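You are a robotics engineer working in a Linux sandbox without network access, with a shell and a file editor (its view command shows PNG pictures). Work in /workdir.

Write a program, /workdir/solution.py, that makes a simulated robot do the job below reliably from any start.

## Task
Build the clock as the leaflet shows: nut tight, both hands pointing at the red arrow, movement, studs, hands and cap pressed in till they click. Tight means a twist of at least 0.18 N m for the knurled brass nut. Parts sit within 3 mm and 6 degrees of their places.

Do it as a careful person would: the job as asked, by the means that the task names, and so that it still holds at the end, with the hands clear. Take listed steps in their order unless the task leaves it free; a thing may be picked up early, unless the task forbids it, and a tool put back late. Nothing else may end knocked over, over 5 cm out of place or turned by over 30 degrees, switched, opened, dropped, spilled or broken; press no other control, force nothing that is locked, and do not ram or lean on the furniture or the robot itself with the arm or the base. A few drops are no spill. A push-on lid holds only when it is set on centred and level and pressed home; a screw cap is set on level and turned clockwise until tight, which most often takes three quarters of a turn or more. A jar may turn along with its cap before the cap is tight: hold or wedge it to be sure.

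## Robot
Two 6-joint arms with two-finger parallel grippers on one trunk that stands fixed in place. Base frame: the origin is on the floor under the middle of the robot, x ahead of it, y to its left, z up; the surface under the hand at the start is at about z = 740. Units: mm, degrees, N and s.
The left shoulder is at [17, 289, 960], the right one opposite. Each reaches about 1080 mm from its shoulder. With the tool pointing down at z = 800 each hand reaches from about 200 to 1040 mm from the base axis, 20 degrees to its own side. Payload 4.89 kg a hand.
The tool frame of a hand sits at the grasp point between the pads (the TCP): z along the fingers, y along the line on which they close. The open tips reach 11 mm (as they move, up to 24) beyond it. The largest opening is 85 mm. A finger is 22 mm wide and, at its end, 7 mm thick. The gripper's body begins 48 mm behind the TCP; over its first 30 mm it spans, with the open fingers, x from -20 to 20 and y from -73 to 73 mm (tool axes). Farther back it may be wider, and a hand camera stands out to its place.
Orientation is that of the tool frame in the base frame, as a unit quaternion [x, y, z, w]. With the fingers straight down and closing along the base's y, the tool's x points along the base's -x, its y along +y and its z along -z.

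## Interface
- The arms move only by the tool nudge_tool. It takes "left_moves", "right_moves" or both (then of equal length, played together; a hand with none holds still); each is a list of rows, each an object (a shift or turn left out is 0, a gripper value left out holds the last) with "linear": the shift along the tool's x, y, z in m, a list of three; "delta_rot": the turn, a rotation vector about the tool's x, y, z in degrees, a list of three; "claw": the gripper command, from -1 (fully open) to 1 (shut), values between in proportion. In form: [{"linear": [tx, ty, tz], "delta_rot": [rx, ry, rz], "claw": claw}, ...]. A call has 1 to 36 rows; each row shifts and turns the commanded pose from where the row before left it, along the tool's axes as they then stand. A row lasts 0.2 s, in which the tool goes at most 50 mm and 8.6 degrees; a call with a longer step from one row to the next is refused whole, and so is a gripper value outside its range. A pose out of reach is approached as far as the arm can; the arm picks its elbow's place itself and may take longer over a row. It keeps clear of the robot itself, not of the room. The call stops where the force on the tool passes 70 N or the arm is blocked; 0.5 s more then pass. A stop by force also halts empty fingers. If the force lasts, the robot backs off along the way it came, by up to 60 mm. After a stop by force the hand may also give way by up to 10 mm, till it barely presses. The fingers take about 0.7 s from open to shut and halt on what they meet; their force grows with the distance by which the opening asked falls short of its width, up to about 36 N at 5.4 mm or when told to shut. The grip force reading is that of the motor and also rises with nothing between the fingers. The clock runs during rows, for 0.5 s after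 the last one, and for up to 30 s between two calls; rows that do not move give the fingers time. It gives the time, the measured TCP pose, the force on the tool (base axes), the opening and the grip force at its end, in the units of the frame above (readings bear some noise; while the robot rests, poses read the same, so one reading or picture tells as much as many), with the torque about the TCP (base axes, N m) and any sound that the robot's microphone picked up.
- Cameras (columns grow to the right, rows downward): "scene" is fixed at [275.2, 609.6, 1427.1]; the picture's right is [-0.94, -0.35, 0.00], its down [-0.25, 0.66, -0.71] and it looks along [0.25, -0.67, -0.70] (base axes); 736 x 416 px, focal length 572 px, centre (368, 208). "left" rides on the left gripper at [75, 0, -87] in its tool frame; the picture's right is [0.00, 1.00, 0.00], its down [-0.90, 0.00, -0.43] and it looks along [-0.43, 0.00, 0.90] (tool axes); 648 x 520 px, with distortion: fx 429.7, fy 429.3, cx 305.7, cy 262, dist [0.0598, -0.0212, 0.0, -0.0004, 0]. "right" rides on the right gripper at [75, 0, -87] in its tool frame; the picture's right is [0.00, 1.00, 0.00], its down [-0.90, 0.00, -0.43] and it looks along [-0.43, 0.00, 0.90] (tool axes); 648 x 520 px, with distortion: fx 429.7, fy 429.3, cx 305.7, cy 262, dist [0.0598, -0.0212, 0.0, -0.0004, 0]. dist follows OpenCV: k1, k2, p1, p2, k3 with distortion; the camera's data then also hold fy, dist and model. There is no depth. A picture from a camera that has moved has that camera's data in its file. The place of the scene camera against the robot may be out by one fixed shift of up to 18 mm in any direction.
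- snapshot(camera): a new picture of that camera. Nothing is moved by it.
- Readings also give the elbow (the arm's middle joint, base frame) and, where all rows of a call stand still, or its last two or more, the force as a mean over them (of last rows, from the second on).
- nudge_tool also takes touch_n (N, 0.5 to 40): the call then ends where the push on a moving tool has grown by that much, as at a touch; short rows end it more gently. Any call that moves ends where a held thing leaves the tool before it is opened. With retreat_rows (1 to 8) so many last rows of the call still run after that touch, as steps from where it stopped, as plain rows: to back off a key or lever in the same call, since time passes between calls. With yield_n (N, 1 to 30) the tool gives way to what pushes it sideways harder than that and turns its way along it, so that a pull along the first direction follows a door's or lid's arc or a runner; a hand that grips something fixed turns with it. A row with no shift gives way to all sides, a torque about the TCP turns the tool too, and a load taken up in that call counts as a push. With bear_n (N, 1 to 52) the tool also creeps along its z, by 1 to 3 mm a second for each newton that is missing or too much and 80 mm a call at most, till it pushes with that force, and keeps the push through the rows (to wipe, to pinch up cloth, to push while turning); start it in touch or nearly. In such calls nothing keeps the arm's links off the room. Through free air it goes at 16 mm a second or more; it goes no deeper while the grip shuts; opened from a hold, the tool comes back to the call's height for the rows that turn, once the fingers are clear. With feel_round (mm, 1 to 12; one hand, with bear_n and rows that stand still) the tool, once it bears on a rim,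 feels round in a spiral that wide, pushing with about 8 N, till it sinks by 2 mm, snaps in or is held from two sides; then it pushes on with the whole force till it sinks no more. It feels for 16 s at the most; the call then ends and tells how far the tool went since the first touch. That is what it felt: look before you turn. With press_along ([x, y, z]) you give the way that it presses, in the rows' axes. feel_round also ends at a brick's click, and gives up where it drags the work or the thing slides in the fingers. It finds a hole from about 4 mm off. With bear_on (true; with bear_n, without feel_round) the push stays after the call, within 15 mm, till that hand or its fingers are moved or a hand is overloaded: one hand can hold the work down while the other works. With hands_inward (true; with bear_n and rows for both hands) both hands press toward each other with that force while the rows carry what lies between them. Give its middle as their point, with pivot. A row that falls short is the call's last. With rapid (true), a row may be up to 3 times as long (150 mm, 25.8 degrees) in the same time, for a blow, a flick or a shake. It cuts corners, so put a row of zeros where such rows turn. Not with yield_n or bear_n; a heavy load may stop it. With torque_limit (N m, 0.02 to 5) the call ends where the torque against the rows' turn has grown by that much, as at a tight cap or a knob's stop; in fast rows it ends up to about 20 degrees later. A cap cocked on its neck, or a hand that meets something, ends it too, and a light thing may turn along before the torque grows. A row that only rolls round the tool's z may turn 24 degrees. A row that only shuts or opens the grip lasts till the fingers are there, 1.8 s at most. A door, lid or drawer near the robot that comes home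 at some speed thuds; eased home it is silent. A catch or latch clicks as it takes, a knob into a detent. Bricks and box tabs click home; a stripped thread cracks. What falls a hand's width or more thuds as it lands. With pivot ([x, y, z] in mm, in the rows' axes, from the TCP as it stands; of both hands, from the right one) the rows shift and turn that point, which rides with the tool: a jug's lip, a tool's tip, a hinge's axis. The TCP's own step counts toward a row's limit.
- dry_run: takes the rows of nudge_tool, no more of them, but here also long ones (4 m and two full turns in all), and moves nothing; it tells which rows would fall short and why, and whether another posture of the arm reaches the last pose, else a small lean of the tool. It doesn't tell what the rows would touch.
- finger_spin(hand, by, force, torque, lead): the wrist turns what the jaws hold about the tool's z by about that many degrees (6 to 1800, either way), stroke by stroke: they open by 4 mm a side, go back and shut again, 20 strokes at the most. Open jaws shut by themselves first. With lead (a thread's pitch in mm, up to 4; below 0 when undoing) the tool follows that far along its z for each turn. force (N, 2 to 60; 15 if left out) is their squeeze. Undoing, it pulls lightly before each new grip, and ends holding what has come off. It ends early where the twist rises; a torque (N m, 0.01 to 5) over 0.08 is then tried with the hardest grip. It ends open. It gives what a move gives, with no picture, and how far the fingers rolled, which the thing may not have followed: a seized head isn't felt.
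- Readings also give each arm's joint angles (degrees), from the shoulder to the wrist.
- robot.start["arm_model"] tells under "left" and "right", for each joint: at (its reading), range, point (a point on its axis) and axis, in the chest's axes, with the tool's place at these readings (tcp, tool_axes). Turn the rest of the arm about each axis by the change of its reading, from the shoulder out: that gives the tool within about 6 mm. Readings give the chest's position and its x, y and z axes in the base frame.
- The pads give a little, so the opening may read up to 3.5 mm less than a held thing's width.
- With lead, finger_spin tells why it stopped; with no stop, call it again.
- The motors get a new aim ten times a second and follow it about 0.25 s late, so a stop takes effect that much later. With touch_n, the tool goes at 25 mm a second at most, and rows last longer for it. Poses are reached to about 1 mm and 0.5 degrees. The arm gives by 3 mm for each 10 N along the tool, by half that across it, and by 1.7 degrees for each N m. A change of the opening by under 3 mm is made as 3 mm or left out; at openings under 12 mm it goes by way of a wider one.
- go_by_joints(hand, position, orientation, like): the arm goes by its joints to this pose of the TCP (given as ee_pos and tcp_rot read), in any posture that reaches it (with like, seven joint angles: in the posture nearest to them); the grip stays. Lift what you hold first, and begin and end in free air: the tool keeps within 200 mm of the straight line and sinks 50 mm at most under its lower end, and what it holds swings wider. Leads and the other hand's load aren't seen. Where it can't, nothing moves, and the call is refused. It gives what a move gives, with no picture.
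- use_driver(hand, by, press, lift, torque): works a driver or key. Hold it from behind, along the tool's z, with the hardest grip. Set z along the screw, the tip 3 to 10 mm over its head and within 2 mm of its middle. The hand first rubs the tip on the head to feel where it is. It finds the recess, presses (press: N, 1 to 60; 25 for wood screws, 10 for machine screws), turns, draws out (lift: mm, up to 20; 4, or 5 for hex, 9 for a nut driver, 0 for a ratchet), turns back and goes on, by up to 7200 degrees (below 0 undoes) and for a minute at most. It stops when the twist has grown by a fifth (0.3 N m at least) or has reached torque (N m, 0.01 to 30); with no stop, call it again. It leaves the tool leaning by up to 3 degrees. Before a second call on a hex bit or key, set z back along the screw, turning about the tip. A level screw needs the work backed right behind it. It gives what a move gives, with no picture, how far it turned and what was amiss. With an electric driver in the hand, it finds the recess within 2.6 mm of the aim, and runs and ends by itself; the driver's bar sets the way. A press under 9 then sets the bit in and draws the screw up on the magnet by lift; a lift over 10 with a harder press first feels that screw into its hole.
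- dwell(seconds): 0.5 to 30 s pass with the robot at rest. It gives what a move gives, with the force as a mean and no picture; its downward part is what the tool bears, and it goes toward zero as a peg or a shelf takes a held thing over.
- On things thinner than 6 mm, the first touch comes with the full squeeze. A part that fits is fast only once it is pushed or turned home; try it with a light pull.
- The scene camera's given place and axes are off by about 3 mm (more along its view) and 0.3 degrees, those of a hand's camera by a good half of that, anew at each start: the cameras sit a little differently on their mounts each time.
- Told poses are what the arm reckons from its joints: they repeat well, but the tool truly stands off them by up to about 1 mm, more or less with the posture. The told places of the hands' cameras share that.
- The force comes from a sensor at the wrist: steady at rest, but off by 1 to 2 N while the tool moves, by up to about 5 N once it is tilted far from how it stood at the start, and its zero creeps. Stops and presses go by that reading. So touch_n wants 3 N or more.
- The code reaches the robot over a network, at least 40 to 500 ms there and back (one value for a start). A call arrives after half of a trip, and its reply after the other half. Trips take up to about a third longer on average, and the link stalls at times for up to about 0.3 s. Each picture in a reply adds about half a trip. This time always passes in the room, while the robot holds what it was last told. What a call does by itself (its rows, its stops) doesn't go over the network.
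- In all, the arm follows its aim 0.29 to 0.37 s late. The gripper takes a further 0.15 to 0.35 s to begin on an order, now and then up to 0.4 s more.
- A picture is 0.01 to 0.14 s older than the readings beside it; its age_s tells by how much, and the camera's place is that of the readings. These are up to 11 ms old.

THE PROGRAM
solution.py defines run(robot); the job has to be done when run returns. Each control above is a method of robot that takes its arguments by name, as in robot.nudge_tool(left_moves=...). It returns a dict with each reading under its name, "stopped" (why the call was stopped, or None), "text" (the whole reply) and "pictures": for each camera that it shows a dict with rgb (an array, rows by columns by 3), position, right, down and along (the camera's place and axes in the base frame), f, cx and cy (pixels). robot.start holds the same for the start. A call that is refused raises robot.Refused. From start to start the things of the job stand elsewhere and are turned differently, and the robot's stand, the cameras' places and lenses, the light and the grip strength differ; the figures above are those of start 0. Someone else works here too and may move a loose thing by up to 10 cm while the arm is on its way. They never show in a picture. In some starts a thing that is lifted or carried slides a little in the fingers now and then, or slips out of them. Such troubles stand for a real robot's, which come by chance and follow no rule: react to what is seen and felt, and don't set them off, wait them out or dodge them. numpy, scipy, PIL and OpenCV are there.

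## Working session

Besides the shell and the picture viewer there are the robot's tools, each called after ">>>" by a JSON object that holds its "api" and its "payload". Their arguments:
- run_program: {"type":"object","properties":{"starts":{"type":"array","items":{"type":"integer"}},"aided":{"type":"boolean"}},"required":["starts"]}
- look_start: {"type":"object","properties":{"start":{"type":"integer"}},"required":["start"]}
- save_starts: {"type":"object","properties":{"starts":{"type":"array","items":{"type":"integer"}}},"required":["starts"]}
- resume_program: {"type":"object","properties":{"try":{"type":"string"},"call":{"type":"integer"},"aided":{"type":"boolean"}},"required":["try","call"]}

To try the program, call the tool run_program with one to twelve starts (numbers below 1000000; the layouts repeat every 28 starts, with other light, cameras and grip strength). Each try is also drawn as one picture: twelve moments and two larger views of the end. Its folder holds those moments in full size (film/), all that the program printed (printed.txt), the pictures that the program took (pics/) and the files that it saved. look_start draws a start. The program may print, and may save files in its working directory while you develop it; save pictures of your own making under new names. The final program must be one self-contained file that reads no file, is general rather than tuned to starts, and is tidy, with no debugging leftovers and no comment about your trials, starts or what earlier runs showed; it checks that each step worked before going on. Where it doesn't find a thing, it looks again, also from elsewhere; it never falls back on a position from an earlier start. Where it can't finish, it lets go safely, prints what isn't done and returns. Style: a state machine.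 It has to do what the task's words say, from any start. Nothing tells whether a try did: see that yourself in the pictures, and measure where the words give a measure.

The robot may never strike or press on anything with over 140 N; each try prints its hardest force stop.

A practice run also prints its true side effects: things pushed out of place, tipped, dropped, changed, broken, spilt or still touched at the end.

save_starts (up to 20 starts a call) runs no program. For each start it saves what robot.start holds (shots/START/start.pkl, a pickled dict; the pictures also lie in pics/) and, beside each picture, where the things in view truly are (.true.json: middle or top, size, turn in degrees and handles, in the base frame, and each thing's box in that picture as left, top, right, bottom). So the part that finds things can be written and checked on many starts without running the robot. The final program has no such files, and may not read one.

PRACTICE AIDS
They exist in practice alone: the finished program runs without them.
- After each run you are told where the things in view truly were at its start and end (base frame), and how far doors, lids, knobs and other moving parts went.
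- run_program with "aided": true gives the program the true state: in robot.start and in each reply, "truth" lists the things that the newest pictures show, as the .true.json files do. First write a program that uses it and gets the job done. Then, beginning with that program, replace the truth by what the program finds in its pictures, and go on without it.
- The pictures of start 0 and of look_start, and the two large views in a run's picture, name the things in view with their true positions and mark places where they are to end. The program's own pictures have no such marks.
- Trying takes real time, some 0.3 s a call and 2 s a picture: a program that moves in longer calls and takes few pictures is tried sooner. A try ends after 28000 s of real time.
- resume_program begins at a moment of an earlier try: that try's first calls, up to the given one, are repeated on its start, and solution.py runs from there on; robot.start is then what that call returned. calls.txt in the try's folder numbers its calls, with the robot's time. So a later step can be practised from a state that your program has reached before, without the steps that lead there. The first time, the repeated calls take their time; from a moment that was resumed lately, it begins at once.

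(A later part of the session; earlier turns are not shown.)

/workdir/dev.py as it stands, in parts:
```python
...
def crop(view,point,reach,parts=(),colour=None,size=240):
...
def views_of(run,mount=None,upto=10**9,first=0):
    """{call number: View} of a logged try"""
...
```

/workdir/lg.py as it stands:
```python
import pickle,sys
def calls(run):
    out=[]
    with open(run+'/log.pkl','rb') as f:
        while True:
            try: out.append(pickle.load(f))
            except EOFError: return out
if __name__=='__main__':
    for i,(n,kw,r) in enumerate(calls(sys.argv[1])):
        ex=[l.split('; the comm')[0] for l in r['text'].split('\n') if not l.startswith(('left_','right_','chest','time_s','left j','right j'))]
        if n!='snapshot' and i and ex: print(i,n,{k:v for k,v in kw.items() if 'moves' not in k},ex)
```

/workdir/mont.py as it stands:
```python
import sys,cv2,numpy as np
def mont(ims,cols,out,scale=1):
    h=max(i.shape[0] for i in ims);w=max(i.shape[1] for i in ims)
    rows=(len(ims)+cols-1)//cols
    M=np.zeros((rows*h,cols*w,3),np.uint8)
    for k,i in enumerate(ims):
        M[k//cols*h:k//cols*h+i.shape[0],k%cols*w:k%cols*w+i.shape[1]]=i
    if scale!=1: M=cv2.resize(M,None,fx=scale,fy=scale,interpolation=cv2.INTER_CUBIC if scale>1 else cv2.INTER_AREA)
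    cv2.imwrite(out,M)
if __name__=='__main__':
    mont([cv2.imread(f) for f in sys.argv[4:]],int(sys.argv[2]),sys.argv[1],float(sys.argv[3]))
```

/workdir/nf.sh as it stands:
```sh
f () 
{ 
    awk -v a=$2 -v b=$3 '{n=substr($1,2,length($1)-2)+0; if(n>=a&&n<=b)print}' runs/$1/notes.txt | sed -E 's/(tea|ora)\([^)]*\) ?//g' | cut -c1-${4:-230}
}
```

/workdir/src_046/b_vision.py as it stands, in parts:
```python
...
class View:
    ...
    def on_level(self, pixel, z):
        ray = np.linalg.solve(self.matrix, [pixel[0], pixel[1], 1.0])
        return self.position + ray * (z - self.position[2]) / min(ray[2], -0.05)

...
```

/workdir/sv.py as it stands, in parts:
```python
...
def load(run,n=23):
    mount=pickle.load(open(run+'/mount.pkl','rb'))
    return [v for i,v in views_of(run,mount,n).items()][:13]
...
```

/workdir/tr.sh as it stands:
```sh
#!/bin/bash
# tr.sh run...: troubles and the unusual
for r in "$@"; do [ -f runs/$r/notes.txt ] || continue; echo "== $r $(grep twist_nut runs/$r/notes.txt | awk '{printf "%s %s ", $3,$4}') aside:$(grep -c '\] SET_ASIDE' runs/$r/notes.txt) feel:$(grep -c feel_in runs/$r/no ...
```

>>> {"api": "run_program", "payload": {"starts": [142,143,144,145,147,148,149,151,153,155,156,158]}}

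```text
start 142: the program ran to its end; ended at 920 s after 519 calls; force stops 0; side effects: none; picture: runs/046_start142/film.png
truly, at the start (base frame, mm): marbled clock dial middle [702.0, -34.0, 748.0], turned -85.0 degrees; yellow centre cover middle [442.0, 274.0, 745.0], turned 109.0 degrees; steel washer middle [714.0, -294.0, 758.0], turned -90.0 degrees; small orange stud middle [480.0, 251.0, 748.0], turned -79.0 degrees; large teal stud middle [481.0, 118.0, 760.0], turned -106.0 degrees; small orange stud middle [449.0, 48.0, 748.0], turned -108.0 degrees; small orange stud middle [634.0, 196.0, 748.0], turned 150.0 degrees; small orange stud middle [521.0, 106.0, 760.0], turned -106.0 degrees; large teal stud middle [619.0, 145.0, 750.0], turned -51.0 degrees; small orange stud middle [495.0, -177.0, 748.0], turned -65.0 degrees; small orange stud middle [541.0, -220.0, 760.0], turned -90.0 degrees; large teal stud middle [579.0, -319.0, 750.0], turned -148.0 degrees; large teal stud middle [583.0, -178.0, 760.0], turned -90.0 degrees; small orange stud middle [618.0, -245.0, 748.0], turned 91.0 degrees; small orange stud middle [583.0, -262.0, 760.0], turned -90.0 degrees; clock movement middle [760.0, 190.0, 758.0], turned 66.0 degrees
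truly, at the end (base frame, mm): marbled clock dial middle [697.0, -38.0, 748.0], turned -87.0 degrees; yellow centre cover middle [697.0, -37.0, 762.0], turned 96.0 degrees; steel washer middle [696.0, -38.0, 769.0], turned -61.0 degrees; small orange stud middle [731.0, 31.0, 758.0], turned 82.0 degrees; large teal stud middle [620.0, -42.0, 758.0], turned -103.0 degrees; small orange stud middle [761.0, 4.0, 758.0], turned 55.0 degrees; small orange stud middle [628.0, -3.0, 758.0], turned 131.0 degrees; small orange stud middle [765.0, -73.0, 758.0], turned -133.0 degrees; large teal stud middle [701.0, -115.0, 758.0], turned -49.0 degrees; small orange stud middle [655.0, 27.0, 758.0], turned -86.0 degrees; small orange stud middle [739.0, -102.0, 758.0], turned -87.0 degrees; large teal stud middle [692.0, 39.0, 758.0], turned -115.0 degrees; large teal stud middle [773.0, -34.0, 758.0], turned -87.0 degrees; small orange stud middle [632.0, -80.0, 758.0], turned -109.0 degrees; small orange stud middle [662.0, -107.0, 758.0], turned -85.0 degrees; knurled brass nut middle [697.0, -38.0, 774.0], turned 2.0 degrees
real time 1584 s, cpu 107 s

start 143: the program ran to its end; ended at 1175 s after 554 calls; force stops 0; side effects: none; picture: runs/046_start143/film.png
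truly, at the start (base frame, mm): marbled clock dial middle [768.0, 24.0, 748.0], turned -85.0 degrees; yellow centre cover middle [908.0, 386.0, 745.0], turned -36.0 degrees; steel washer middle [830.0, -276.0, 758.0], turned -91.0 degrees; small orange stud middle [614.0, 303.0, 748.0], turned -171.0 degrees; large teal stud middle [691.0, 230.0, 760.0], turned -90.0 degrees; small orange stud middle [657.0, 177.0, 748.0], turned 89.0 degrees; small orange stud middle [733.0, 272.0, 760.0], turned -90.0 degrees; small orange stud middle [768.0, 258.0, 748.0], turned 34.0 degrees; large teal stud middle [733.0, 188.0, 760.0], turned -90.0 degrees; small orange stud middle [624.0, -78.0, 748.0], turned -146.0 degrees; small orange stud middle [601.0, -154.0, 748.0], turned 79.0 degrees; large teal stud middle [586.0, -208.0, 750.0], turned -99.0 degrees; large teal stud middle [725.0, -116.0, 760.0], turned -87.0 degrees; small orange stud middle [727.0, -158.0, 760.0], turned -87.0 degrees; small orange stud middle [734.0, -249.0, 750.0], turned -178.0 degrees; clock movement middle [857.0, 204.0, 758.0], turned -30.0 degrees
truly, at the end (base frame, mm): marbled clock dial middle [768.0, 25.0, 748.0], turned -86.0 degrees; yellow centre cover middle [768.0, 25.0, 762.0], turned -48.0 degrees; steel washer middle [768.0, 24.0, 769.0], turned -89.0 degrees; small orange stud middle [725.0, 89.0, 758.0], turned 113.0 degrees; large teal stud middle [691.0, 20.0, 758.0], turned -102.0 degrees; small orange stud middle [802.0, 94.0, 758.0], turned 62.0 degrees; small orange stud middle [810.0, -39.0, 758.0], turned -101.0 degrees; small orange stud middle [832.0, 67.0, 758.0], turned -32.0 degrees; large teal stud middle [773.0, -52.0, 758.0], turned -101.0 degrees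; small orange stud middle [734.0, -44.0, 758.0], turned -123.0 degrees; small orange stud middle [704.0, -18.0, 758.0], turned -129.0 degrees; large teal stud middle [763.0, 101.0, 758.0], turned -96.0 degrees; large teal stud middle [845.0, 30.0, 758.0], turned -83.0 degrees; small orange stud middle [837.0, -9.0, 758.0], turned -68.0 degrees; small orange stud middle [699.0, 59.0, 758.0], turned -29.0 degrees; knurled brass nut middle [768.0, 25.0, 774.0], turned 7.0 degrees
real time 1811 s, cpu 116 s

start 144: the program ran to its end; ended at 1023 s after 551 calls; force stops 0; side effects: none; picture: runs/046_start144/film.png
truly, at the start (base frame, mm): marbled clock dial middle [634.0, 36.0, 748.0], turned -86.0 degrees; yellow centre cover middle [738.0, 285.0, 745.0], turned -94.0 degrees; steel washer middle [685.0, -234.0, 758.0], turned -95.0 degrees; small orange stud middle [551.0, 318.0, 748.0], turned -42.0 degrees; large teal stud middle [496.0, 264.0, 760.0], turned -119.0 degrees; small orange stud middle [498.0, 155.0, 748.0], turned 44.0 degrees; small orange stud middle [712.0, 293.0, 758.0], turned -130.0 degrees; small orange stud middle [568.0, 232.0, 748.0], turned -164.0 degrees; large teal stud middle [633.0, 219.0, 750.0], turned 44.0 degrees; small orange stud middle [539.0, -115.0, 748.0], turned -143.0 degrees; small orange stud middle [487.0, -191.0, 748.0], turned 91.0 degrees; large teal stud middle [562.0, -281.0, 750.0], turned 178.0 degrees; large teal stud middle [598.0, -144.0, 760.0], turned -90.0 degrees; small orange stud middle [598.0, -186.0, 760.0], turned -90.0 degrees; small orange stud middle [599.0, -228.0, 760.0], turned -90.0 degrees; clock movement middle [716.0, 199.0, 758.0], turned 0.0 degrees
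truly, at the end (base frame, mm): marbled clock dial middle [631.0, 36.0, 748.0], turned -86.0 degrees; yellow centre cover middle [630.0, 37.0, 762.0], turned -105.0 degrees; small orange stud middle [562.0, 70.0, 758.0], turned 113.0 degrees; large teal stud middle [554.0, 31.0, 758.0], turned -129.0 degrees; small orange stud middle [597.0, -33.0, 758.0], turned 125.0 degrees; small orange stud middle [588.0, 100.0, 758.0], turned 104.0 degrees; small orange stud middle [695.0, 79.0, 758.0], turned 61.0 degrees; large teal stud middle [636.0, -40.0, 758.0], turned 33.0 degrees; small orange stud middle [665.0, 106.0, 758.0], turned -131.0 degrees; small orange stud middle [567.0, -7.0, 758.0], turned -125.0 degrees; large teal stud middle [625.0, 113.0, 758.0], turned -178.0 degrees; large teal stud middle [708.0, 42.0, 758.0], turned -85.0 degrees; small orange stud middle [700.0, 3.0, 758.0], turned -85.0 degrees; small orange stud middle [674.0, -27.0, 758.0], turned -85.0 degrees; knurled brass nut middle [631.0, 36.0, 774.0], turned 126.0 degrees; short hour hand middle [649.0, 38.0, 782.0], turned -87.0 degrees
real time 1695 s, cpu 120 s

start 145: the program ran to its end; ended at 1057 s after 571 calls; force stops 0; side effects: none; picture: runs/046_start145/film.png
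truly, at the start (base frame, mm): marbled clock dial middle [486.0, -8.0, 748.0], turned -84.0 degrees; yellow centre cover middle [761.0, 210.0, 745.0], turned -37.0 degrees; steel washer middle [751.0, -242.0, 758.0], turned -90.0 degrees; small orange stud middle [563.0, 272.0, 748.0], turned 64.0 degrees; large teal stud middle [528.0, 203.0, 750.0], turned 73.0 degrees; small orange stud middle [591.0, 138.0, 760.0], turned -90.0 degrees; small orange stud middle [686.0, 289.0, 748.0], turned -137.0 degrees; small orange stud middle [633.0, 180.0, 760.0], turned -90.0 degrees; large teal stud middle [798.0, 8.0, 750.0], turned -76.0 degrees; small orange stud middle [553.0, -161.0, 748.0], turned -100.0 degrees; small orange stud middle [556.0, -224.0, 748.0], turned 35.0 degrees; large teal stud middle [480.0, -176.0, 750.0], turned -74.0 degrees; large teal stud middle [691.0, -54.0, 750.0], turned -170.0 degrees; small orange stud middle [665.0, -217.0, 750.0], turned 111.0 degrees; small orange stud middle [671.0, -304.0, 750.0], turned -88.0 degrees; clock movement middle [633.0, 9.0, 758.0], turned 53.0 degrees
truly, at the end (base frame, mm): marbled clock dial middle [484.0, -5.0, 748.0], turned -85.0 degrees; yellow centre cover middle [484.0, -4.0, 762.0], turned -61.0 degrees; small orange stud middle [439.0, 58.0, 758.0], turned 131.0 degrees; large teal stud middle [407.0, -12.0, 758.0], turned 63.0 degrees; small orange stud middle [554.0, -37.0, 758.0], turned -115.0 degrees; small orange stud middle [414.0, 27.0, 758.0], turned 135.0 degrees; small orange stud middle [529.0, -68.0, 758.0], turned -70.0 degrees; large teal stud middle [477.0, 72.0, 758.0], turned -86.0 degrees; small orange stud middle [516.0, 65.0, 758.0], turned -126.0 degrees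; small orange stud middle [547.0, 40.0, 758.0], turned -106.0 degrees; large teal stud middle [561.0, 2.0, 758.0], turned -68.0 degrees; large teal stud middle [491.0, -81.0, 758.0], turned -164.0 degrees; small orange stud middle [452.0, -75.0, 758.0], turned -165.0 degrees; small orange stud middle [421.0, -49.0, 758.0], turned 78.0 degrees; clock movement middle [484.0, -5.0, 773.0], turned -85.0 degrees; knurled brass nut middle [484.0, -5.0, 774.0], turned -135.0 degrees
real time 1689 s, cpu 159 s

start 147: the program ran to its end; ended at 1573 s after 813 calls; force stops 0; side effects: none; picture: runs/046_start147/film.png
truly, at the start (base frame, mm): marbled clock dial middle [695.0, -23.0, 748.0], turned 19.0 degrees; yellow centre cover middle [778.0, 255.0, 745.0], turned -178.0 degrees; steel washer middle [784.0, -287.0, 758.0], turned -90.0 degrees; small orange stud middle [645.0, 276.0, 748.0], turned 19.0 degrees; large teal stud middle [548.0, 132.0, 750.0], turned 2.0 degrees; small orange stud middle [596.0, 147.0, 748.0], turned -52.0 degrees; small orange stud middle [676.0, 239.0, 760.0], turned -92.0 degrees; small orange stud middle [675.0, 197.0, 760.0], turned -92.0 degrees; large teal stud middle [674.0, 156.0, 760.0], turned -92.0 degrees; small orange stud middle [588.0, -175.0, 748.0], turned 111.0 degrees; small orange stud middle [607.0, -231.0, 748.0], turned 57.0 degrees; large teal stud middle [566.0, -321.0, 750.0], turned 27.0 degrees; large teal stud middle [683.0, -178.0, 760.0], turned -90.0 degrees; small orange stud middle [683.0, -220.0, 760.0], turned -90.0 degrees; small orange stud middle [659.0, -341.0, 750.0], turned -142.0 degrees; clock movement middle [764.0, 149.0, 766.0], turned -67.0 degrees
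truly, at the end (base frame, mm): marbled clock dial middle [688.0, -28.0, 748.0], turned 21.0 degrees; yellow centre cover middle [688.0, -29.0, 762.0], turned 170.0 degrees; steel washer middle [688.0, -29.0, 769.0], turned -85.0 degrees; small orange stud middle [676.0, -104.0, 758.0], turned 105.0 degrees; large teal stud middle [715.0, -100.0, 758.0], turned -9.0 degrees; small orange stud middle [612.0, -16.0, 758.0], turned 162.0 degrees; small orange stud middle [764.0, -41.0, 758.0], turned -117.0 degrees; small orange stud middle [737.0, 31.0, 758.0], turned -102.0 degrees; large teal stud middle [760.0, -1.0, 758.0], turned -86.0 degrees; small orange stud middle [748.0, -77.0, 758.0], turned -93.0 degrees; small orange stud middle [628.0, 20.0, 758.0], turned -114.0 degrees; large teal stud middle [616.0, -56.0, 758.0], turned 48.0 degrees; large teal stud middle [661.0, 44.0, 758.0], turned -84.0 degrees; small orange stud middle [700.0, 48.0, 758.0], turned -82.0 degrees; small orange stud middle [639.0, -88.0, 758.0], turned -18.0 degrees; clock movement middle [688.0, -28.0, 773.0], turned 21.0 degrees
real time 2230 s, cpu 237 s

start 148: the program ran to its end; ended at 1148 s after 588 calls; force stops 0; side effects: none; picture: runs/046_start148/film.png
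truly, at the start (base frame, mm): marbled clock dial middle [670.0, 23.0, 748.0], turned -175.0 degrees; yellow centre cover middle [842.0, 22.0, 745.0], turned -39.0 degrees; steel washer middle [875.0, -220.0, 758.0], turned -87.0 degrees; small orange stud middle [607.0, 302.0, 748.0], turned 174.0 degrees; large teal stud middle [633.0, 226.0, 760.0], turned -91.0 degrees; small orange stud middle [632.0, 184.0, 760.0], turned -91.0 degrees; small orange stud middle [755.0, 322.0, 748.0], turned 84.0 degrees; small orange stud middle [789.0, 239.0, 748.0], turned -162.0 degrees; large teal stud middle [800.0, 194.0, 750.0], turned -110.0 degrees; small orange stud middle [617.0, -122.0, 748.0], turned -165.0 degrees; small orange stud middle [612.0, -165.0, 748.0], turned -72.0 degrees; large teal stud middle [689.0, -203.0, 760.0], turned -92.0 degrees; large teal stud middle [774.0, -116.0, 750.0], turned -91.0 degrees; small orange stud middle [733.0, -163.0, 760.0], turned -92.0 degrees; small orange stud middle [770.0, -251.0, 750.0], turned 47.0 degrees; clock movement middle [849.0, 112.0, 758.0], turned 115.0 degrees
truly, at the end (base frame, mm): marbled clock dial middle [669.0, 24.0, 748.0], turned -175.0 degrees; yellow centre cover middle [669.0, 24.0, 762.0], turned -36.0 degrees; small orange stud middle [732.0, 68.0, 758.0], turned 84.0 degrees; large teal stud middle [676.0, -53.0, 758.0], turned -102.0 degrees; small orange stud middle [637.0, -46.0, 758.0], turned -102.0 degrees; small orange stud middle [713.0, -39.0, 758.0], turned 118.0 degrees; small orange stud middle [625.0, 87.0, 758.0], turned 131.0 degrees; large teal stud middle [593.0, 18.0, 758.0], turned -121.0 degrees; small orange stud middle [600.0, 57.0, 758.0], turned -136.0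 degrees; small orange stud middle [702.0, 94.0, 758.0], turned 162.0 degrees; large teal stud middle [663.0, 101.0, 758.0], turned -87.0 degrees; large teal stud middle [746.0, 31.0, 758.0], turned -54.0 degrees; small orange stud middle [606.0, -20.0, 758.0], turned -132.0 degrees; small orange stud middle [739.0, -8.0, 758.0], turned 107.0 degrees; knurled brass nut middle [669.0, 24.0, 774.0], turned 118.0 degrees; short hour hand middle [671.0, 6.0, 782.0], turned -173.0 degrees
real time 1849 s, cpu 117 s

start 149: the program ran to its end; ended at 828 s after 352 calls; force stops 0; side effects: none; picture: runs/046_start149/film.png
truly, at the start (base frame, mm): marbled clock dial middle [741.0, 36.0, 748.0], turned 86.0 degrees; yellow centre cover middle [774.0, 321.0, 745.0], turned -81.0 degrees; steel washer middle [776.0, -227.0, 758.0], turned -96.0 degrees; small orange stud middle [629.0, 272.0, 760.0], turned -89.0 degrees; large teal stud middle [630.0, 230.0, 760.0], turned -89.0 degrees; small orange stud middle [570.0, 194.0, 748.0], turned 61.0 degrees; small orange stud middle [752.0, 313.0, 758.0], turned 14.0 degrees; small orange stud middle [720.0, 226.0, 748.0], turned 157.0 degrees; large teal stud middle [755.0, 181.0, 750.0], turned -137.0 degrees; small orange stud middle [595.0, -116.0, 748.0], turned 58.0 degrees; small orange stud middle [599.0, -190.0, 748.0], turned -169.0 degrees; large teal stud middle [589.0, -241.0, 750.0], turned -83.0 degrees; large teal stud middle [694.0, -109.0, 760.0], turned -91.0 degrees; small orange stud middle [693.0, -151.0, 760.0], turned -91.0 degrees; small orange stud middle [705.0, -269.0, 750.0], turned 39.0 degrees; clock movement middle [818.0, 205.0, 758.0], turned -88.0 degrees
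truly, at the end (base frame, mm): marbled clock dial middle [742.0, 36.0, 748.0], turned 86.0 degrees; yellow centre cover middle [716.0, 376.0, 745.0], turned -84.0 degrees; steel washer middle [776.0, -227.0, 758.0], turned -96.0 degrees; small orange stud middle [629.0, 272.0, 760.0], turned -89.0 degrees; large teal stud middle [630.0, 230.0, 760.0], turned -89.0 degrees; small orange stud middle [570.0, 194.0, 748.0], turned 61.0 degrees; small orange stud middle [599.0, 103.0, 748.0], turned 32.0 degrees; small orange stud middle [720.0, 226.0, 748.0], turned 157.0 degrees; large teal stud middle [755.0, 181.0, 750.0], turned -137.0 degrees; small orange stud middle [595.0, -116.0, 748.0], turned 58.0 degrees; small orange stud middle [599.0, -190.0, 748.0], turned -169.0 degrees; large teal stud middle [589.0, -241.0, 750.0], turned -83.0 degrees; large teal stud middle [694.0, -109.0, 760.0], turned -91.0 degrees; small orange stud middle [693.0, -151.0, 760.0], turned -91.0 degrees; small orange stud middle [705.0, -269.0, 750.0], turned 39.0 degrees; clock movement middle [742.0, 36.0, 773.0], turned 86.0 degrees
real time 1321 s, cpu 298 s

start 151: the program ran to its end; ended at 1220 s after 603 calls; force stops 0; side effects: none; picture: runs/046_start151/film.png
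truly, at the start (base frame, mm): marbled clock dial middle [589.0, -16.0, 748.0], turned 85.0 degrees; yellow centre cover middle [750.0, 37.0, 745.0], turned -139.0 degrees; steel washer middle [788.0, -293.0, 758.0], turned -98.0 degrees; small orange stud middle [525.0, 207.0, 748.0], turned -79.0 degrees; large teal stud middle [589.0, 187.0, 760.0], turned -77.0 degrees; small orange stud middle [526.0, 156.0, 748.0], turned 92.0 degrees; small orange stud middle [658.0, 297.0, 748.0], turned -66.0 degrees; small orange stud middle [663.0, 199.0, 748.0], turned -180.0 degrees; large teal stud middle [640.0, 156.0, 760.0], turned -77.0 degrees; small orange stud middle [600.0, -167.0, 748.0], turned 67.0 degrees; small orange stud middle [522.0, -232.0, 750.0], turned -146.0 degrees; large teal stud middle [567.0, -298.0, 759.0], turned -5.0 degrees; large teal stud middle [666.0, -186.0, 750.0], turned -96.0 degrees; small orange stud middle [670.0, -226.0, 748.0], turned 106.0 degrees; small orange stud middle [666.0, -279.0, 750.0], turned 105.0 degrees; clock movement middle [733.0, 191.0, 766.0], turned -85.0 degrees
truly, at the end (base frame, mm): marbled clock dial middle [588.0, -15.0, 748.0], turned 83.0 degrees; yellow centre cover middle [588.0, -15.0, 762.0], turned -147.0 degrees; small orange stud middle [659.0, 15.0, 758.0], turned 159.0 degrees; small orange stud middle [618.0, -86.0, 758.0], turned 112.0 degrees; small orange stud middle [517.0, -45.0, 758.0], turned 49.0 degrees; small orange stud middle [541.0, -76.0, 758.0], turned 152.0 degrees; large teal stud middle [664.0, -24.0, 758.0], turned 17.0 degrees; large teal stud middle [578.0, -91.0, 758.0], turned 51.0 degrees; small orange stud middle [649.0, -61.0, 758.0], turned 8.0 degrees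; knurled brass nut middle [588.0, -15.0, 774.0], turned 157.0 degrees; short hour hand middle [569.0, -12.0, 782.0], turned 82.0 degrees
real time 1867 s, cpu 126 s

start 153: the program ran to its end; ended at 1233 s after 583 calls; force stops 0; side effects: none; picture: runs/046_start153/film.png
truly, at the start (base frame, mm): marbled clock dial middle [804.0, -40.0, 748.0], turned 179.0 degrees; yellow centre cover middle [802.0, 235.0, 745.0], turned 134.0 degrees; steel washer middle [785.0, -330.0, 758.0], turned -104.0 degrees; small orange stud middle [639.0, 280.0, 748.0], turned 161.0 degrees; large teal stud middle [517.0, 108.0, 750.0], turned 161.0 degrees; small orange stud middle [588.0, 141.0, 748.0], turned 97.0 degrees; small orange stud middle [668.0, 259.0, 748.0], turned 120.0 degrees; small orange stud middle [722.0, 168.0, 748.0], turned -59.0 degrees; large teal stud middle [683.0, 138.0, 760.0], turned -90.0 degrees; small orange stud middle [572.0, -188.0, 750.0], turned 175.0 degrees; small orange stud middle [625.0, -263.0, 760.0], turned -88.0 degrees; large teal stud middle [535.0, -151.0, 750.0], turned 168.0 degrees; large teal stud middle [661.0, -77.0, 750.0], turned 70.0 degrees; small orange stud middle [667.0, -262.0, 760.0], turned -88.0 degrees; small orange stud middle [668.0, -304.0, 760.0], turned -88.0 degrees; clock movement middle [654.0, 24.0, 758.0], turned -46.0 degrees
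truly, at the end (base frame, mm): marbled clock dial middle [805.0, -40.0, 748.0], turned 178.0 degrees; yellow centre cover middle [805.0, -40.0, 762.0], turned 131.0 degrees; small orange stud middle [846.0, 26.0, 758.0], turned 120.0 degrees; large teal stud middle [882.0, -43.0, 758.0], turned 23.0 degrees; small orange stud middle [873.0, -4.0, 758.0], turned 43.0 degrees; small orange stud middle [840.0, -108.0, 758.0], turned 40.0 degrees; small orange stud middle [870.0, -81.0, 758.0], turned 98.0 degrees; large teal stud middle [728.0, -37.0, 758.0], turned -92.0 degrees; small orange stud middle [769.0, 29.0, 758.0], turned 0.0 degrees; small orange stud middle [736.0, -76.0, 758.0], turned -29.0 degrees; large teal stud middle [808.0, 37.0, 758.0], turned 165.0 degrees; large teal stud middle [802.0, -117.0, 758.0], turned 68.0 degrees; small orange stud middle [764.0, -105.0, 758.0], turned -75.0 degrees; small orange stud middle [739.0, 1.0, 758.0], turned -76.0 degrees; knurled brass nut middle [805.0, -40.0, 774.0], turned 19.0 degrees; short hour hand middle [804.0, -58.0, 782.0], turned 179.0 degrees
real time 1903 s, cpu 137 s

start 155: the program ran to its end; ended at 905 s after 527 calls; force stops 0; side effects: none; picture: runs/046_start155/film.png
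truly, at the start (base frame, mm): marbled clock dial middle [577.0, 47.0, 748.0], turned 0.0 degrees; yellow centre cover middle [799.0, 314.0, 745.0], turned -6.0 degrees; steel washer middle [810.0, -223.0, 758.0], turned -85.0 degrees; small orange stud middle [587.0, 320.0, 747.0], turned 143.0 degrees; large teal stud middle [590.0, 236.0, 760.0], turned -79.0 degrees; small orange stud middle [598.0, 195.0, 760.0], turned -79.0 degrees; small orange stud middle [606.0, 351.0, 748.0], turned 14.0 degrees; small orange stud middle [631.0, 244.0, 760.0], turned -79.0 degrees; large teal stud middle [639.0, 203.0, 760.0], turned -79.0 degrees; small orange stud middle [561.0, -87.0, 748.0], turned -52.0 degrees; small orange stud middle [591.0, -170.0, 760.0], turned -90.0 degrees; large teal stud middle [478.0, -205.0, 750.0], turned 105.0 degrees; large teal stud middle [633.0, -128.0, 760.0], turned -90.0 degrees; small orange stud middle [633.0, -170.0, 760.0], turned -90.0 degrees; small orange stud middle [642.0, -251.0, 748.0], turned 71.0 degrees; clock movement middle [799.0, 171.0, 758.0], turned -22.0 degrees
truly, at the end (base frame, mm): marbled clock dial middle [577.0, 48.0, 748.0], turned -1.0 degrees; yellow centre cover middle [577.0, 48.0, 762.0], turned -38.0 degrees; small orange stud middle [540.0, 116.0, 758.0], turned 34.0 degrees; large teal stud middle [576.0, -29.0, 758.0], turned -95.0 degrees; small orange stud middle [617.0, 114.0, 758.0], turned -80.0 degrees; small orange stud middle [511.0, 88.0, 758.0], turned 148.0 degrees; small orange stud middle [645.0, 86.0, 758.0], turned -94.0 degrees; large teal stud middle [579.0, 125.0, 758.0], turned -79.0 degrees; small orange stud middle [538.0, -18.0, 758.0], turned -123.0 degrees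; small orange stud middle [643.0, 9.0, 758.0], turned -91.0 degrees; large teal stud middle [500.0, 50.0, 758.0], turned 119.0 degrees; large teal stud middle [654.0, 47.0, 758.0], turned -91.0 degrees; small orange stud middle [615.0, -19.0, 758.0], turned -75.0 degrees; small orange stud middle [510.0, 11.0, 758.0], turned -96.0 degrees; knurled brass nut middle [577.0, 48.0, 774.0], turned -179.0 degrees; short hour hand middle [578.0, 67.0, 782.0], turned -2.0 degrees
real time 1469 s, cpu 105 s

start 156: the program ran to its end; ended at 1024 s after 558 calls; force stops 0; side effects: none; picture: runs/046_start156/film.png
truly, at the start (base frame, mm): marbled clock dial middle [834.0, -37.0, 748.0], turned -96.0 degrees; yellow centre cover middle [837.0, 180.0, 745.0], turned 30.0 degrees; steel washer middle [856.0, -288.0, 758.0], turned -90.0 degrees; small orange stud middle [604.0, 217.0, 748.0], turned -152.0 degrees; large teal stud middle [606.0, 170.0, 750.0], turned -115.0 degrees; small orange stud middle [645.0, 28.0, 748.0], turned -56.0 degrees; small orange stud middle [715.0, 272.0, 760.0], turned -66.0 degrees; small orange stud middle [732.0, 233.0, 760.0], turned -66.0 degrees; large teal stud middle [749.0, 195.0, 760.0], turned -66.0 degrees; small orange stud middle [637.0, -128.0, 748.0], turned -39.0 degrees; small orange stud middle [609.0, -235.0, 748.0], turned 25.0 degrees; large teal stud middle [656.0, -251.0, 750.0], turned 89.0 degrees; large teal stud middle [737.0, -181.0, 760.0], turned -91.0 degrees; small orange stud middle [737.0, -223.0, 760.0], turned -91.0 degrees; small orange stud middle [689.0, -362.0, 750.0], turned -73.0 degrees; clock movement middle [733.0, 107.0, 766.0], turned -71.0 degrees
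truly, at the end (base frame, mm): marbled clock dial middle [833.0, -37.0, 748.0], turned -96.0 degrees; yellow centre cover middle [833.0, -38.0, 762.0], turned 23.0 degrees; small orange stud middle [878.0, 25.0, 758.0], turned -153.0 degrees; large teal stud middle [756.0, -29.0, 758.0], turned 148.0 degrees; small orange stud middle [762.0, -68.0, 758.0], turned 59.0 degrees; small orange stud middle [787.0, -99.0, 758.0], turned -71.0 degrees; small orange stud middle [864.0, -108.0, 758.0], turned 139.0 degrees; large teal stud middle [824.0, -114.0, 758.0], turned 50.0 degrees; small orange stud middle [770.0, 8.0, 758.0], turned -125.0 degrees; small orange stud middle [802.0, 33.0, 758.0], turned -112.0 degrees; large teal stud middle [841.0, 39.0, 758.0], turned 2.0 degrees; large teal stud middle [909.0, -46.0, 758.0], turned 161.0 degrees; small orange stud middle [895.0, -83.0, 758.0], turned -81.0 degrees; small orange stud middle [903.0, -6.0, 758.0], turned -54.0 degrees; clock movement middle [833.0, -37.0, 773.0], turned -97.0 degrees; knurled brass nut middle [833.0, -37.0, 774.0], turned 3.0 degrees
real time 1668 s, cpu 132 s

start 158: the program ran to its end; ended at 942 s after 515 calls; force stops 0; side effects: none; picture: runs/046_start158/film.png
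truly, at the start (base frame, mm): marbled clock dial middle [605.0, 48.0, 748.0], turned -90.0 degrees; yellow centre cover middle [833.0, 308.0, 745.0], turned 143.0 degrees; steel washer middle [765.0, -232.0, 758.0], turned -77.0 degrees; small orange stud middle [562.0, 350.0, 748.0], turned -110.0 degrees; large teal stud middle [464.0, 250.0, 750.0], turned 80.0 degrees; small orange stud middle [524.0, 201.0, 748.0], turned 138.0 degrees; small orange stud middle [681.0, 331.0, 748.0], turned 42.0 degrees; small orange stud middle [687.0, 226.0, 748.0], turned -31.0 degrees; large teal stud middle [633.0, 188.0, 760.0], turned -90.0 degrees; small orange stud middle [547.0, -75.0, 750.0], turned 76.0 degrees; small orange stud middle [529.0, -177.0, 750.0], turned -56.0 degrees; large teal stud middle [608.0, -263.0, 760.0], turned -82.0 degrees; large teal stud middle [661.0, -93.0, 750.0], turned -88.0 degrees; small orange stud middle [644.0, -215.0, 760.0], turned -82.0 degrees; small orange stud middle [650.0, -257.0, 760.0], turned -82.0 degrees; clock movement middle [764.0, 101.0, 758.0], turned -176.0 degrees
truly, at the end (base frame, mm): marbled clock dial middle [604.0, 47.0, 748.0], turned -90.0 degrees; yellow centre cover middle [604.0, 47.0, 762.0], turned 126.0 degrees; small orange stud middle [671.0, 86.0, 758.0], turned 69.0 degrees; large teal stud middle [527.0, 47.0, 758.0], turned 65.0 degrees; small orange stud middle [537.0, 9.0, 758.0], turned 53.0 degrees; small orange stud middle [643.0, 114.0, 758.0], turned 100.0 degrees; small orange stud middle [537.0, 86.0, 758.0], turned 130.0 degrees; large teal stud middle [681.0, 47.0, 758.0], turned -91.0 degrees; small orange stud middle [565.0, -19.0, 758.0], turned 86.0 degrees; small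 orange stud middle [566.0, 114.0, 758.0], turned -126.0 degrees; large teal stud middle [604.0, 124.0, 758.0], turned -67.0 degrees; large teal stud middle [604.0, -30.0, 758.0], turned -88.0 degrees; small orange stud middle [671.0, 9.0, 758.0], turned -67.0 degrees; small orange stud middle [642.0, -19.0, 758.0], turned -68.0 degrees; knurled brass nut middle [604.0, 47.0, 774.0], turned -83.0 degrees; short hour hand middle [623.0, 47.0, 782.0], turned -91.0 degrees
real time 1577 s, cpu 102 s
```

```bash
cd /workdir; ./tr.sh $(ls runs | grep ^046)
```

```text
== 046_start142 True 0.32  aside:1 feel:6 -0.1 -0.7   0
[518] The clock is built.
== 046_start143 True 0.13  aside:2 feel:6 1.0 0.9  [504] PRESS hour hand t107; 0
[553] The clock is built.
== 046_start144 True 0.15  aside:2 feel:4 -0.1 -0.1  [501] PRESS hour hand t923; 0
[550] The clock is built.
== 046_start145 True 0.34  aside:3 feel:7 0.0 0.2   0
[37] movement: the movement doesn't lie as it was seen
[570] The clock is built.
== 046_start147 True 0.22  aside:2 feel:9 -2.1   0
[57] cover: the fingers closed to 0 mm, not to 57 mm
[517] minute hand: a move fell short: stopped in row 7 (right hand): the held thing left the tool
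[546] minute hand: the fingers closed to 0 mm, not to 14 mm
[577] minute hand: the fingers closed to 0 mm, not to 14 mm
[608] minute hand: the fingers closed to 0 mm, not to 14 mm
[639] minute hand: the fingers closed to 0 mm, not to 14 mm
[672] minute hand: the fingers closed to 5 mm, not to 14 mm
[703] minute hand: the fingers closed to 0 mm, not to 14 mm
[734] minute hand: the fingers closed to 0 mm, not to 14 mm
[763] minute hand: the minute hand doesn't lie as it was seen
[791] minute hand: the minute hand doesn't lie as it was seen
[812] Not done: minute hand, cap
== 046_start148 True 0.12  aside:1 feel:8 -0.2 -1.5  [529] PRESS hour hand t102; 0
[340] orange 5: the orange stud doesn't lie as it was seen
[587] The clock is built.
== 046_start149  aside:1 feel:0   0
[80] cover: the cover doesn't lie as it was seen
[110] cover: the fingers met something 16 mm too early
[140] cover: the fingers met something 31 mm too early
[170] cover: the fingers met something 31 mm too early
[200] cover: the fingers met something 32 mm too early
[230] cover: the fingers met something 29 mm too early
[260] cover: the fingers met something 11 mm too early
[290] cover: the fingers met something 10 mm too early
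[320] cover: the fingers met something 11 mm too early
[350] cover: the fingers met something 10 mm too early
[350] Not done: cover, washer, nut, teal 12, teal 3, teal 6, teal 9, orange 1, orange 2, orange 4, orange 5, orange 7, orange 8, o
== 046_start151 True 0.28  aside:3 feel:7 -0.1 -0.7   0
[449] orange 10: it slipped out of the fingers
[602] The clock is built.
== 046_start153 True 0.22  aside:3 feel:7 -0.7 -0.0   0
[338] orange 7: it slipped out of the fingers
[582] The clock is built.
== 046_start155 True 0.23  aside:2 feel:5 0.2 -1.4   0
[526] The clock is built.
== 046_start156 True 0.15  aside:1 feel:7 -1.0 -0.1   0
[205] teal 6: a move fell short: stopped in row 6 (left hand): the held thing left the tool
[557] The clock is built.
== 046_start158 True 0.17  aside:0 feel:6 0.4 0.0   0
[514] The clock is built.
```

```bash
cd /workdir; cat tw.py; python3 tw.py $(ls runs | grep ^046) 2>&1 | cut -c1-200; . nf.sh; f 046_start149 60 140 190 | grep -v 'SURVEY\|RECOVER'; f 046_start147 505 612 210 | grep -v 'SURVEY\|RECOVER'
```

```text
import sys,re
from lg import calls
import numpy as np
for run in sys.argv[1:]:
    L=calls('runs/'+run)
    for i,(n,k,r) in enumerate(L):
        if abs(k.get('torque_limit',0)-0.2)<0.05 and k['torque_limit']>0.15:
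            h='right' if 'right_moves' in k else 'left'
            z=L[i-1][2][h+'_torque'][2]; o=[]
            def yaw(r):
                t=[t for t in r.get('truth') or [] if 'nut' in t['name']]; return t[0]['yaw'] if t else np.nan
            j=i
            while j==i or (len(L[j][1].get(h+'_moves',[]))==3 and 'claw' not in L[j][1][h+'_moves'][0]):
                o.append('%.2f'%(L[j][2][h+'_torque'][2]-z)+('/%.0f'%yaw(L[j][2]) if yaw(L[j][2])==yaw(L[j][2]) else '')); j+=1
            print(run[4:],'grip %.0f'%L[i-2][2][h+'_grasp_force'],'zero %.2f'%z,'Fz %.0f'%L[i-1][2][h+'_wrist_force'][2],re.search(r'row \d+',r['stopped']).group(0) if r['stopped'] else 'NO STOP',' '.join(o))
start142 grip 28 zero 0.02 Fz 5 row 8 -0.16 0.10 0.16 0.17 0.21 0.15 0.17 0.18 0.24 0.22 0.16
start143 grip 29 zero 0.02 Fz 4 row 11 -0.17 0.14 0.17 0.14 0.13 0.16 0.15 0.16 0.14 0.12 0.10
start144 grip 25 zero 0.00 Fz 5 row 8 -0.16 0.15 0.16 0.19 0.15 0.15 0.17 0.21 0.21 0.14 0.14
start145 grip 42 zero 0.03 Fz 8 row 3 -0.22 0.17 0.20 0.26 0.31
start147 grip 28 zero 0.01 Fz 3 row 11 -0.18 0.14 0.17 0.18 0.18 0.17 0.17 0.19 0.20 0.17 0.15
start148 grip 29 zero 0.01 Fz 6 row 12 -0.10 0.16 0.14 0.16 0.14 0.17 0.18 0.15 0.13 0.11 0.12
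start151 grip 28 zero -0.03 Fz 5 row 5 -0.03 0.20 0.21 0.24 0.22 0.21 0.21 0.24 0.26 0.23 0.20
start153 grip 23 zero 0.00 Fz 6 row 9 -0.16 0.14 0.18 0.19 0.14 0.13 0.13 0.16 0.17 0.15 0.16
start155 grip 26 zero 0.00 Fz 4 row 6 -0.12 0.14 0.19 0.18 0.13 0.14 0.12 0.12 0.18 0.12 0.14
start156 grip 28 zero 0.01 Fz 5 row 10 -0.16 0.15 0.17 0.13 0.16 0.15 0.15 0.19 0.16 0.11 0.15
start158 grip 25 zero 0.03 Fz 4 row 6 -0.16 0.13 0.12 0.13 0.12 0.14 0.17 0.13 0.11 0.09 0.14
[64]    look_closer oran([749.8 312.2 758.2] t92 b13 m0.06)
[64]     G(left SET_ASIDE c42 open26 lean0 oran([749.8 312.2 758.2] t92 b13 m0.06))
[64] PICK cover t152
[66]    adjust [-0.  -0.  -0.3] m0.03
[68]    touch 5N -0.4 
[69]    grip left 15.3 29N
[70] SET_ASIDE cover t162
[72]    touch 4N 5.7 stop
[74]    errand G(left SET_IN c0 open67 lean0 cove([773.  321.3 739.5] t0 b0 m0.09))
[74] LOOK cover t172
[78]    look_closer cove([773.5 321.3 740. ] t0 b0 m0.07)
[78]     G(left SET_IN c0 open67 lean0 cove([773.5 321.3 740. ] t0 b0 m0.07))
[78] PICK cover t178
[80]    adjust [-0.1  0.  -0.4] m1.05
[80] cover: the cover doesn't lie as it was seen
[102]    take_stock dial [740.9  36.3 738.3] b175.6 racks 2 rest True n=18 cov(714,376,5 t0 m0.10) cap(634,-347,6 t0 m0.10) nut(719,-369,4 t0 m0.06) hou(758,-121,20 t0 m0.18) min(755,-166,20
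[102]    errand G(left SET_IN c0 open67 lean0 cove([714.4 375.8 740. ] t0 b0 m0.10))
[102] LOOK cover t218
[106]    look_closer cove([714.8 376.  740. ] t0 b0 m0.10)
[106]     G(left SET_IN c0 open67 lean0 cove([714.8 376.  740. ] t0 b0 m0.10))
[106] PICK cover t249
[108]    adjust [-0.  -0.  -0.3] m0.06
[110]    touch 5N 15.6 stop
[110] cover: the fingers met something 16 mm too early
[132]    take_stock dial [740.9  36.3 738.2] b175.6 racks 2 rest True n=18 cov(714,376,5 t0 m0.10) cap(634,-346,6 t0 m0.06) nut(719,-369,4 t0 m0.05) hou(759,-121,20 t0 m0.18) min(755,-166,20
[132]    errand G(left SET_ASIDE c42 open81 lean0 cove([714.3 375.7 740.1] t0 b0 m0.10))
[132] LOOK cover t290
[136]    look_closer cove([714.8 375.9 740. ] t0 b0 m0.08)
[136]     G(left SET_ASIDE c42 open81 lean0 cove([714.8 375.9 740. ] t0 b0 m0.08))
[136] PICK cover t319
[138]    adjust [ 0.   0.1 -0.4] m0.07
[140]    touch 5N 31.4 stop
[140] cover: the fingers met something 31 mm too early
[505] CHECK hour hand t1017
[506]    locate_dial True [686.7 -28.1 740. ] b111.0
[506]    fit_seat hour hand m0.07 d0.8 turn -2.1
[506]    errand G(right SET_IN c1 open24 lean0 minu([ 755.  -229.9  756.1] t0 b1 m0.14))
[506] LOOK minute hand t1017
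[510]    look_closer minu([ 755.  -230.   756.2] t0 b0 m0.15)
[510]     G(right SET_IN c0 open24 lean0 minu([ 755.  -230.   756.2] t0 b0 m0.15))
[510] PICK minute hand t1024
[512]    adjust [0.1 0.  0. ] m0.13
[514]    touch 5N -1.0 
[515]    grip right 14.5 27N
[516] SET_IN minute hand t1036
[517] minute hand: a move fell short: stopped in row 7 (right hand): the held thing left the tool
[537]    take_stock dial [686.3 -28.1 739.8] b111.0 racks 2 rest True n=2 cap(692,-393,7 t0 m0.07) min(728,-204,20 t0 m0.21) cpu4
[537]    errand G(right SET_IN c0 open24 lean0 minu([ 727.6 -203.8  756. ] t0 b33 m0.21))
[537] LOOK minute hand t1066
[541]    look_closer minu([ 728.2 -204.2  756. ] t0 b33 m0.29)
[541]     G(right SET_IN c0 open24 lean0 minu([ 728.2 -204.2  756. ] t0 b33 m0.29))
[541] PICK minute hand t1077
[543]    adjust [ 0.1 -0.3  0. ] m0.29
[545]    touch 5N -0.2 
[546]    grip right 0.0 22N
[546] minute hand: the fingers closed to 0 mm, not to 14 mm
[568]    take_stock dial [686.1 -28.  739.7] b111.0 racks 2 rest True n=2 cap(693,-394,7 t0 m0.09) min(729,-204,6 t29 m0.11) cpu4
[568]    errand G(right SET_ASIDE c50 open32 lean0 minu([ 730.1 -203.   742.9] t29 b-142 m0.11))
[568] LOOK minute hand t1118
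[572]    look_closer minu([ 729.2 -203.4  748.2] t18 b34 m0.20)
[572]     G(right SET_ASIDE c41 open21 lean18 minu([ 729.2 -203.4  748.2] t18 b34 m0.20))
[572] PICK minute hand t1129
[574]    adjust [-0.1 -0.5 -0.2] m0.20
[576]    touch 5N -0.4 
[577]    grip right 0.0 18N
[577] minute hand: the fingers closed to 0 mm, not to 14 mm
[599]    take_stock dial [686.2 -28.3 739.9] b111.0 racks 2 rest True n=2 cap(693,-393,6 t0 m0.06) min(726,-199,6 t28 m0.10) cpu5
[599]    errand G(right SET_ASIDE c50 open32 lean0 minu([ 727.5 -198.4  742.8] t28 b-155 m0.10))
[599] LOOK minute hand t1173
[603]    look_closer minu([ 725.4 -199.7  756. ] t0 b28 m0.26)
[603]     G(right SET_IN c0 open38 lean0 minu([ 725.4 -199.7  756. ] t0 b28 m0.26))
[603] PICK minute hand t1185
[605]    adjust [-0.1 -0.  -0. ] m0.25
[607]    touch 5N 0.1 
[608]    grip right 0.0 22N
[608] minute hand: the fingers closed to 0 mm, not to 14 mm
```

```bash
cd /workdir; python3 - <<'EOF'
from dev import *
ims=[]
for run,idx,c,r in (('046_start149',[104,106,108],(716,376,750),110),('046_start147',[540,542,544],None,90)):
    V=views_of('runs/'+run,pickle.load(open(f'runs/{run}/mount.pkl','rb')),idx[-1],idx[0]-5)
    vs=list(V.values())[-3:]
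    if c is None: c=vs[-1].on_level((330,300),750); print(c)
    ims+=[crop(v,np.array(c,float),r,size=400) for v in vs]
mont(ims,3,'v/m.png')
EOF
```

```text
[ 740.44 -179.95  750.  ]
```

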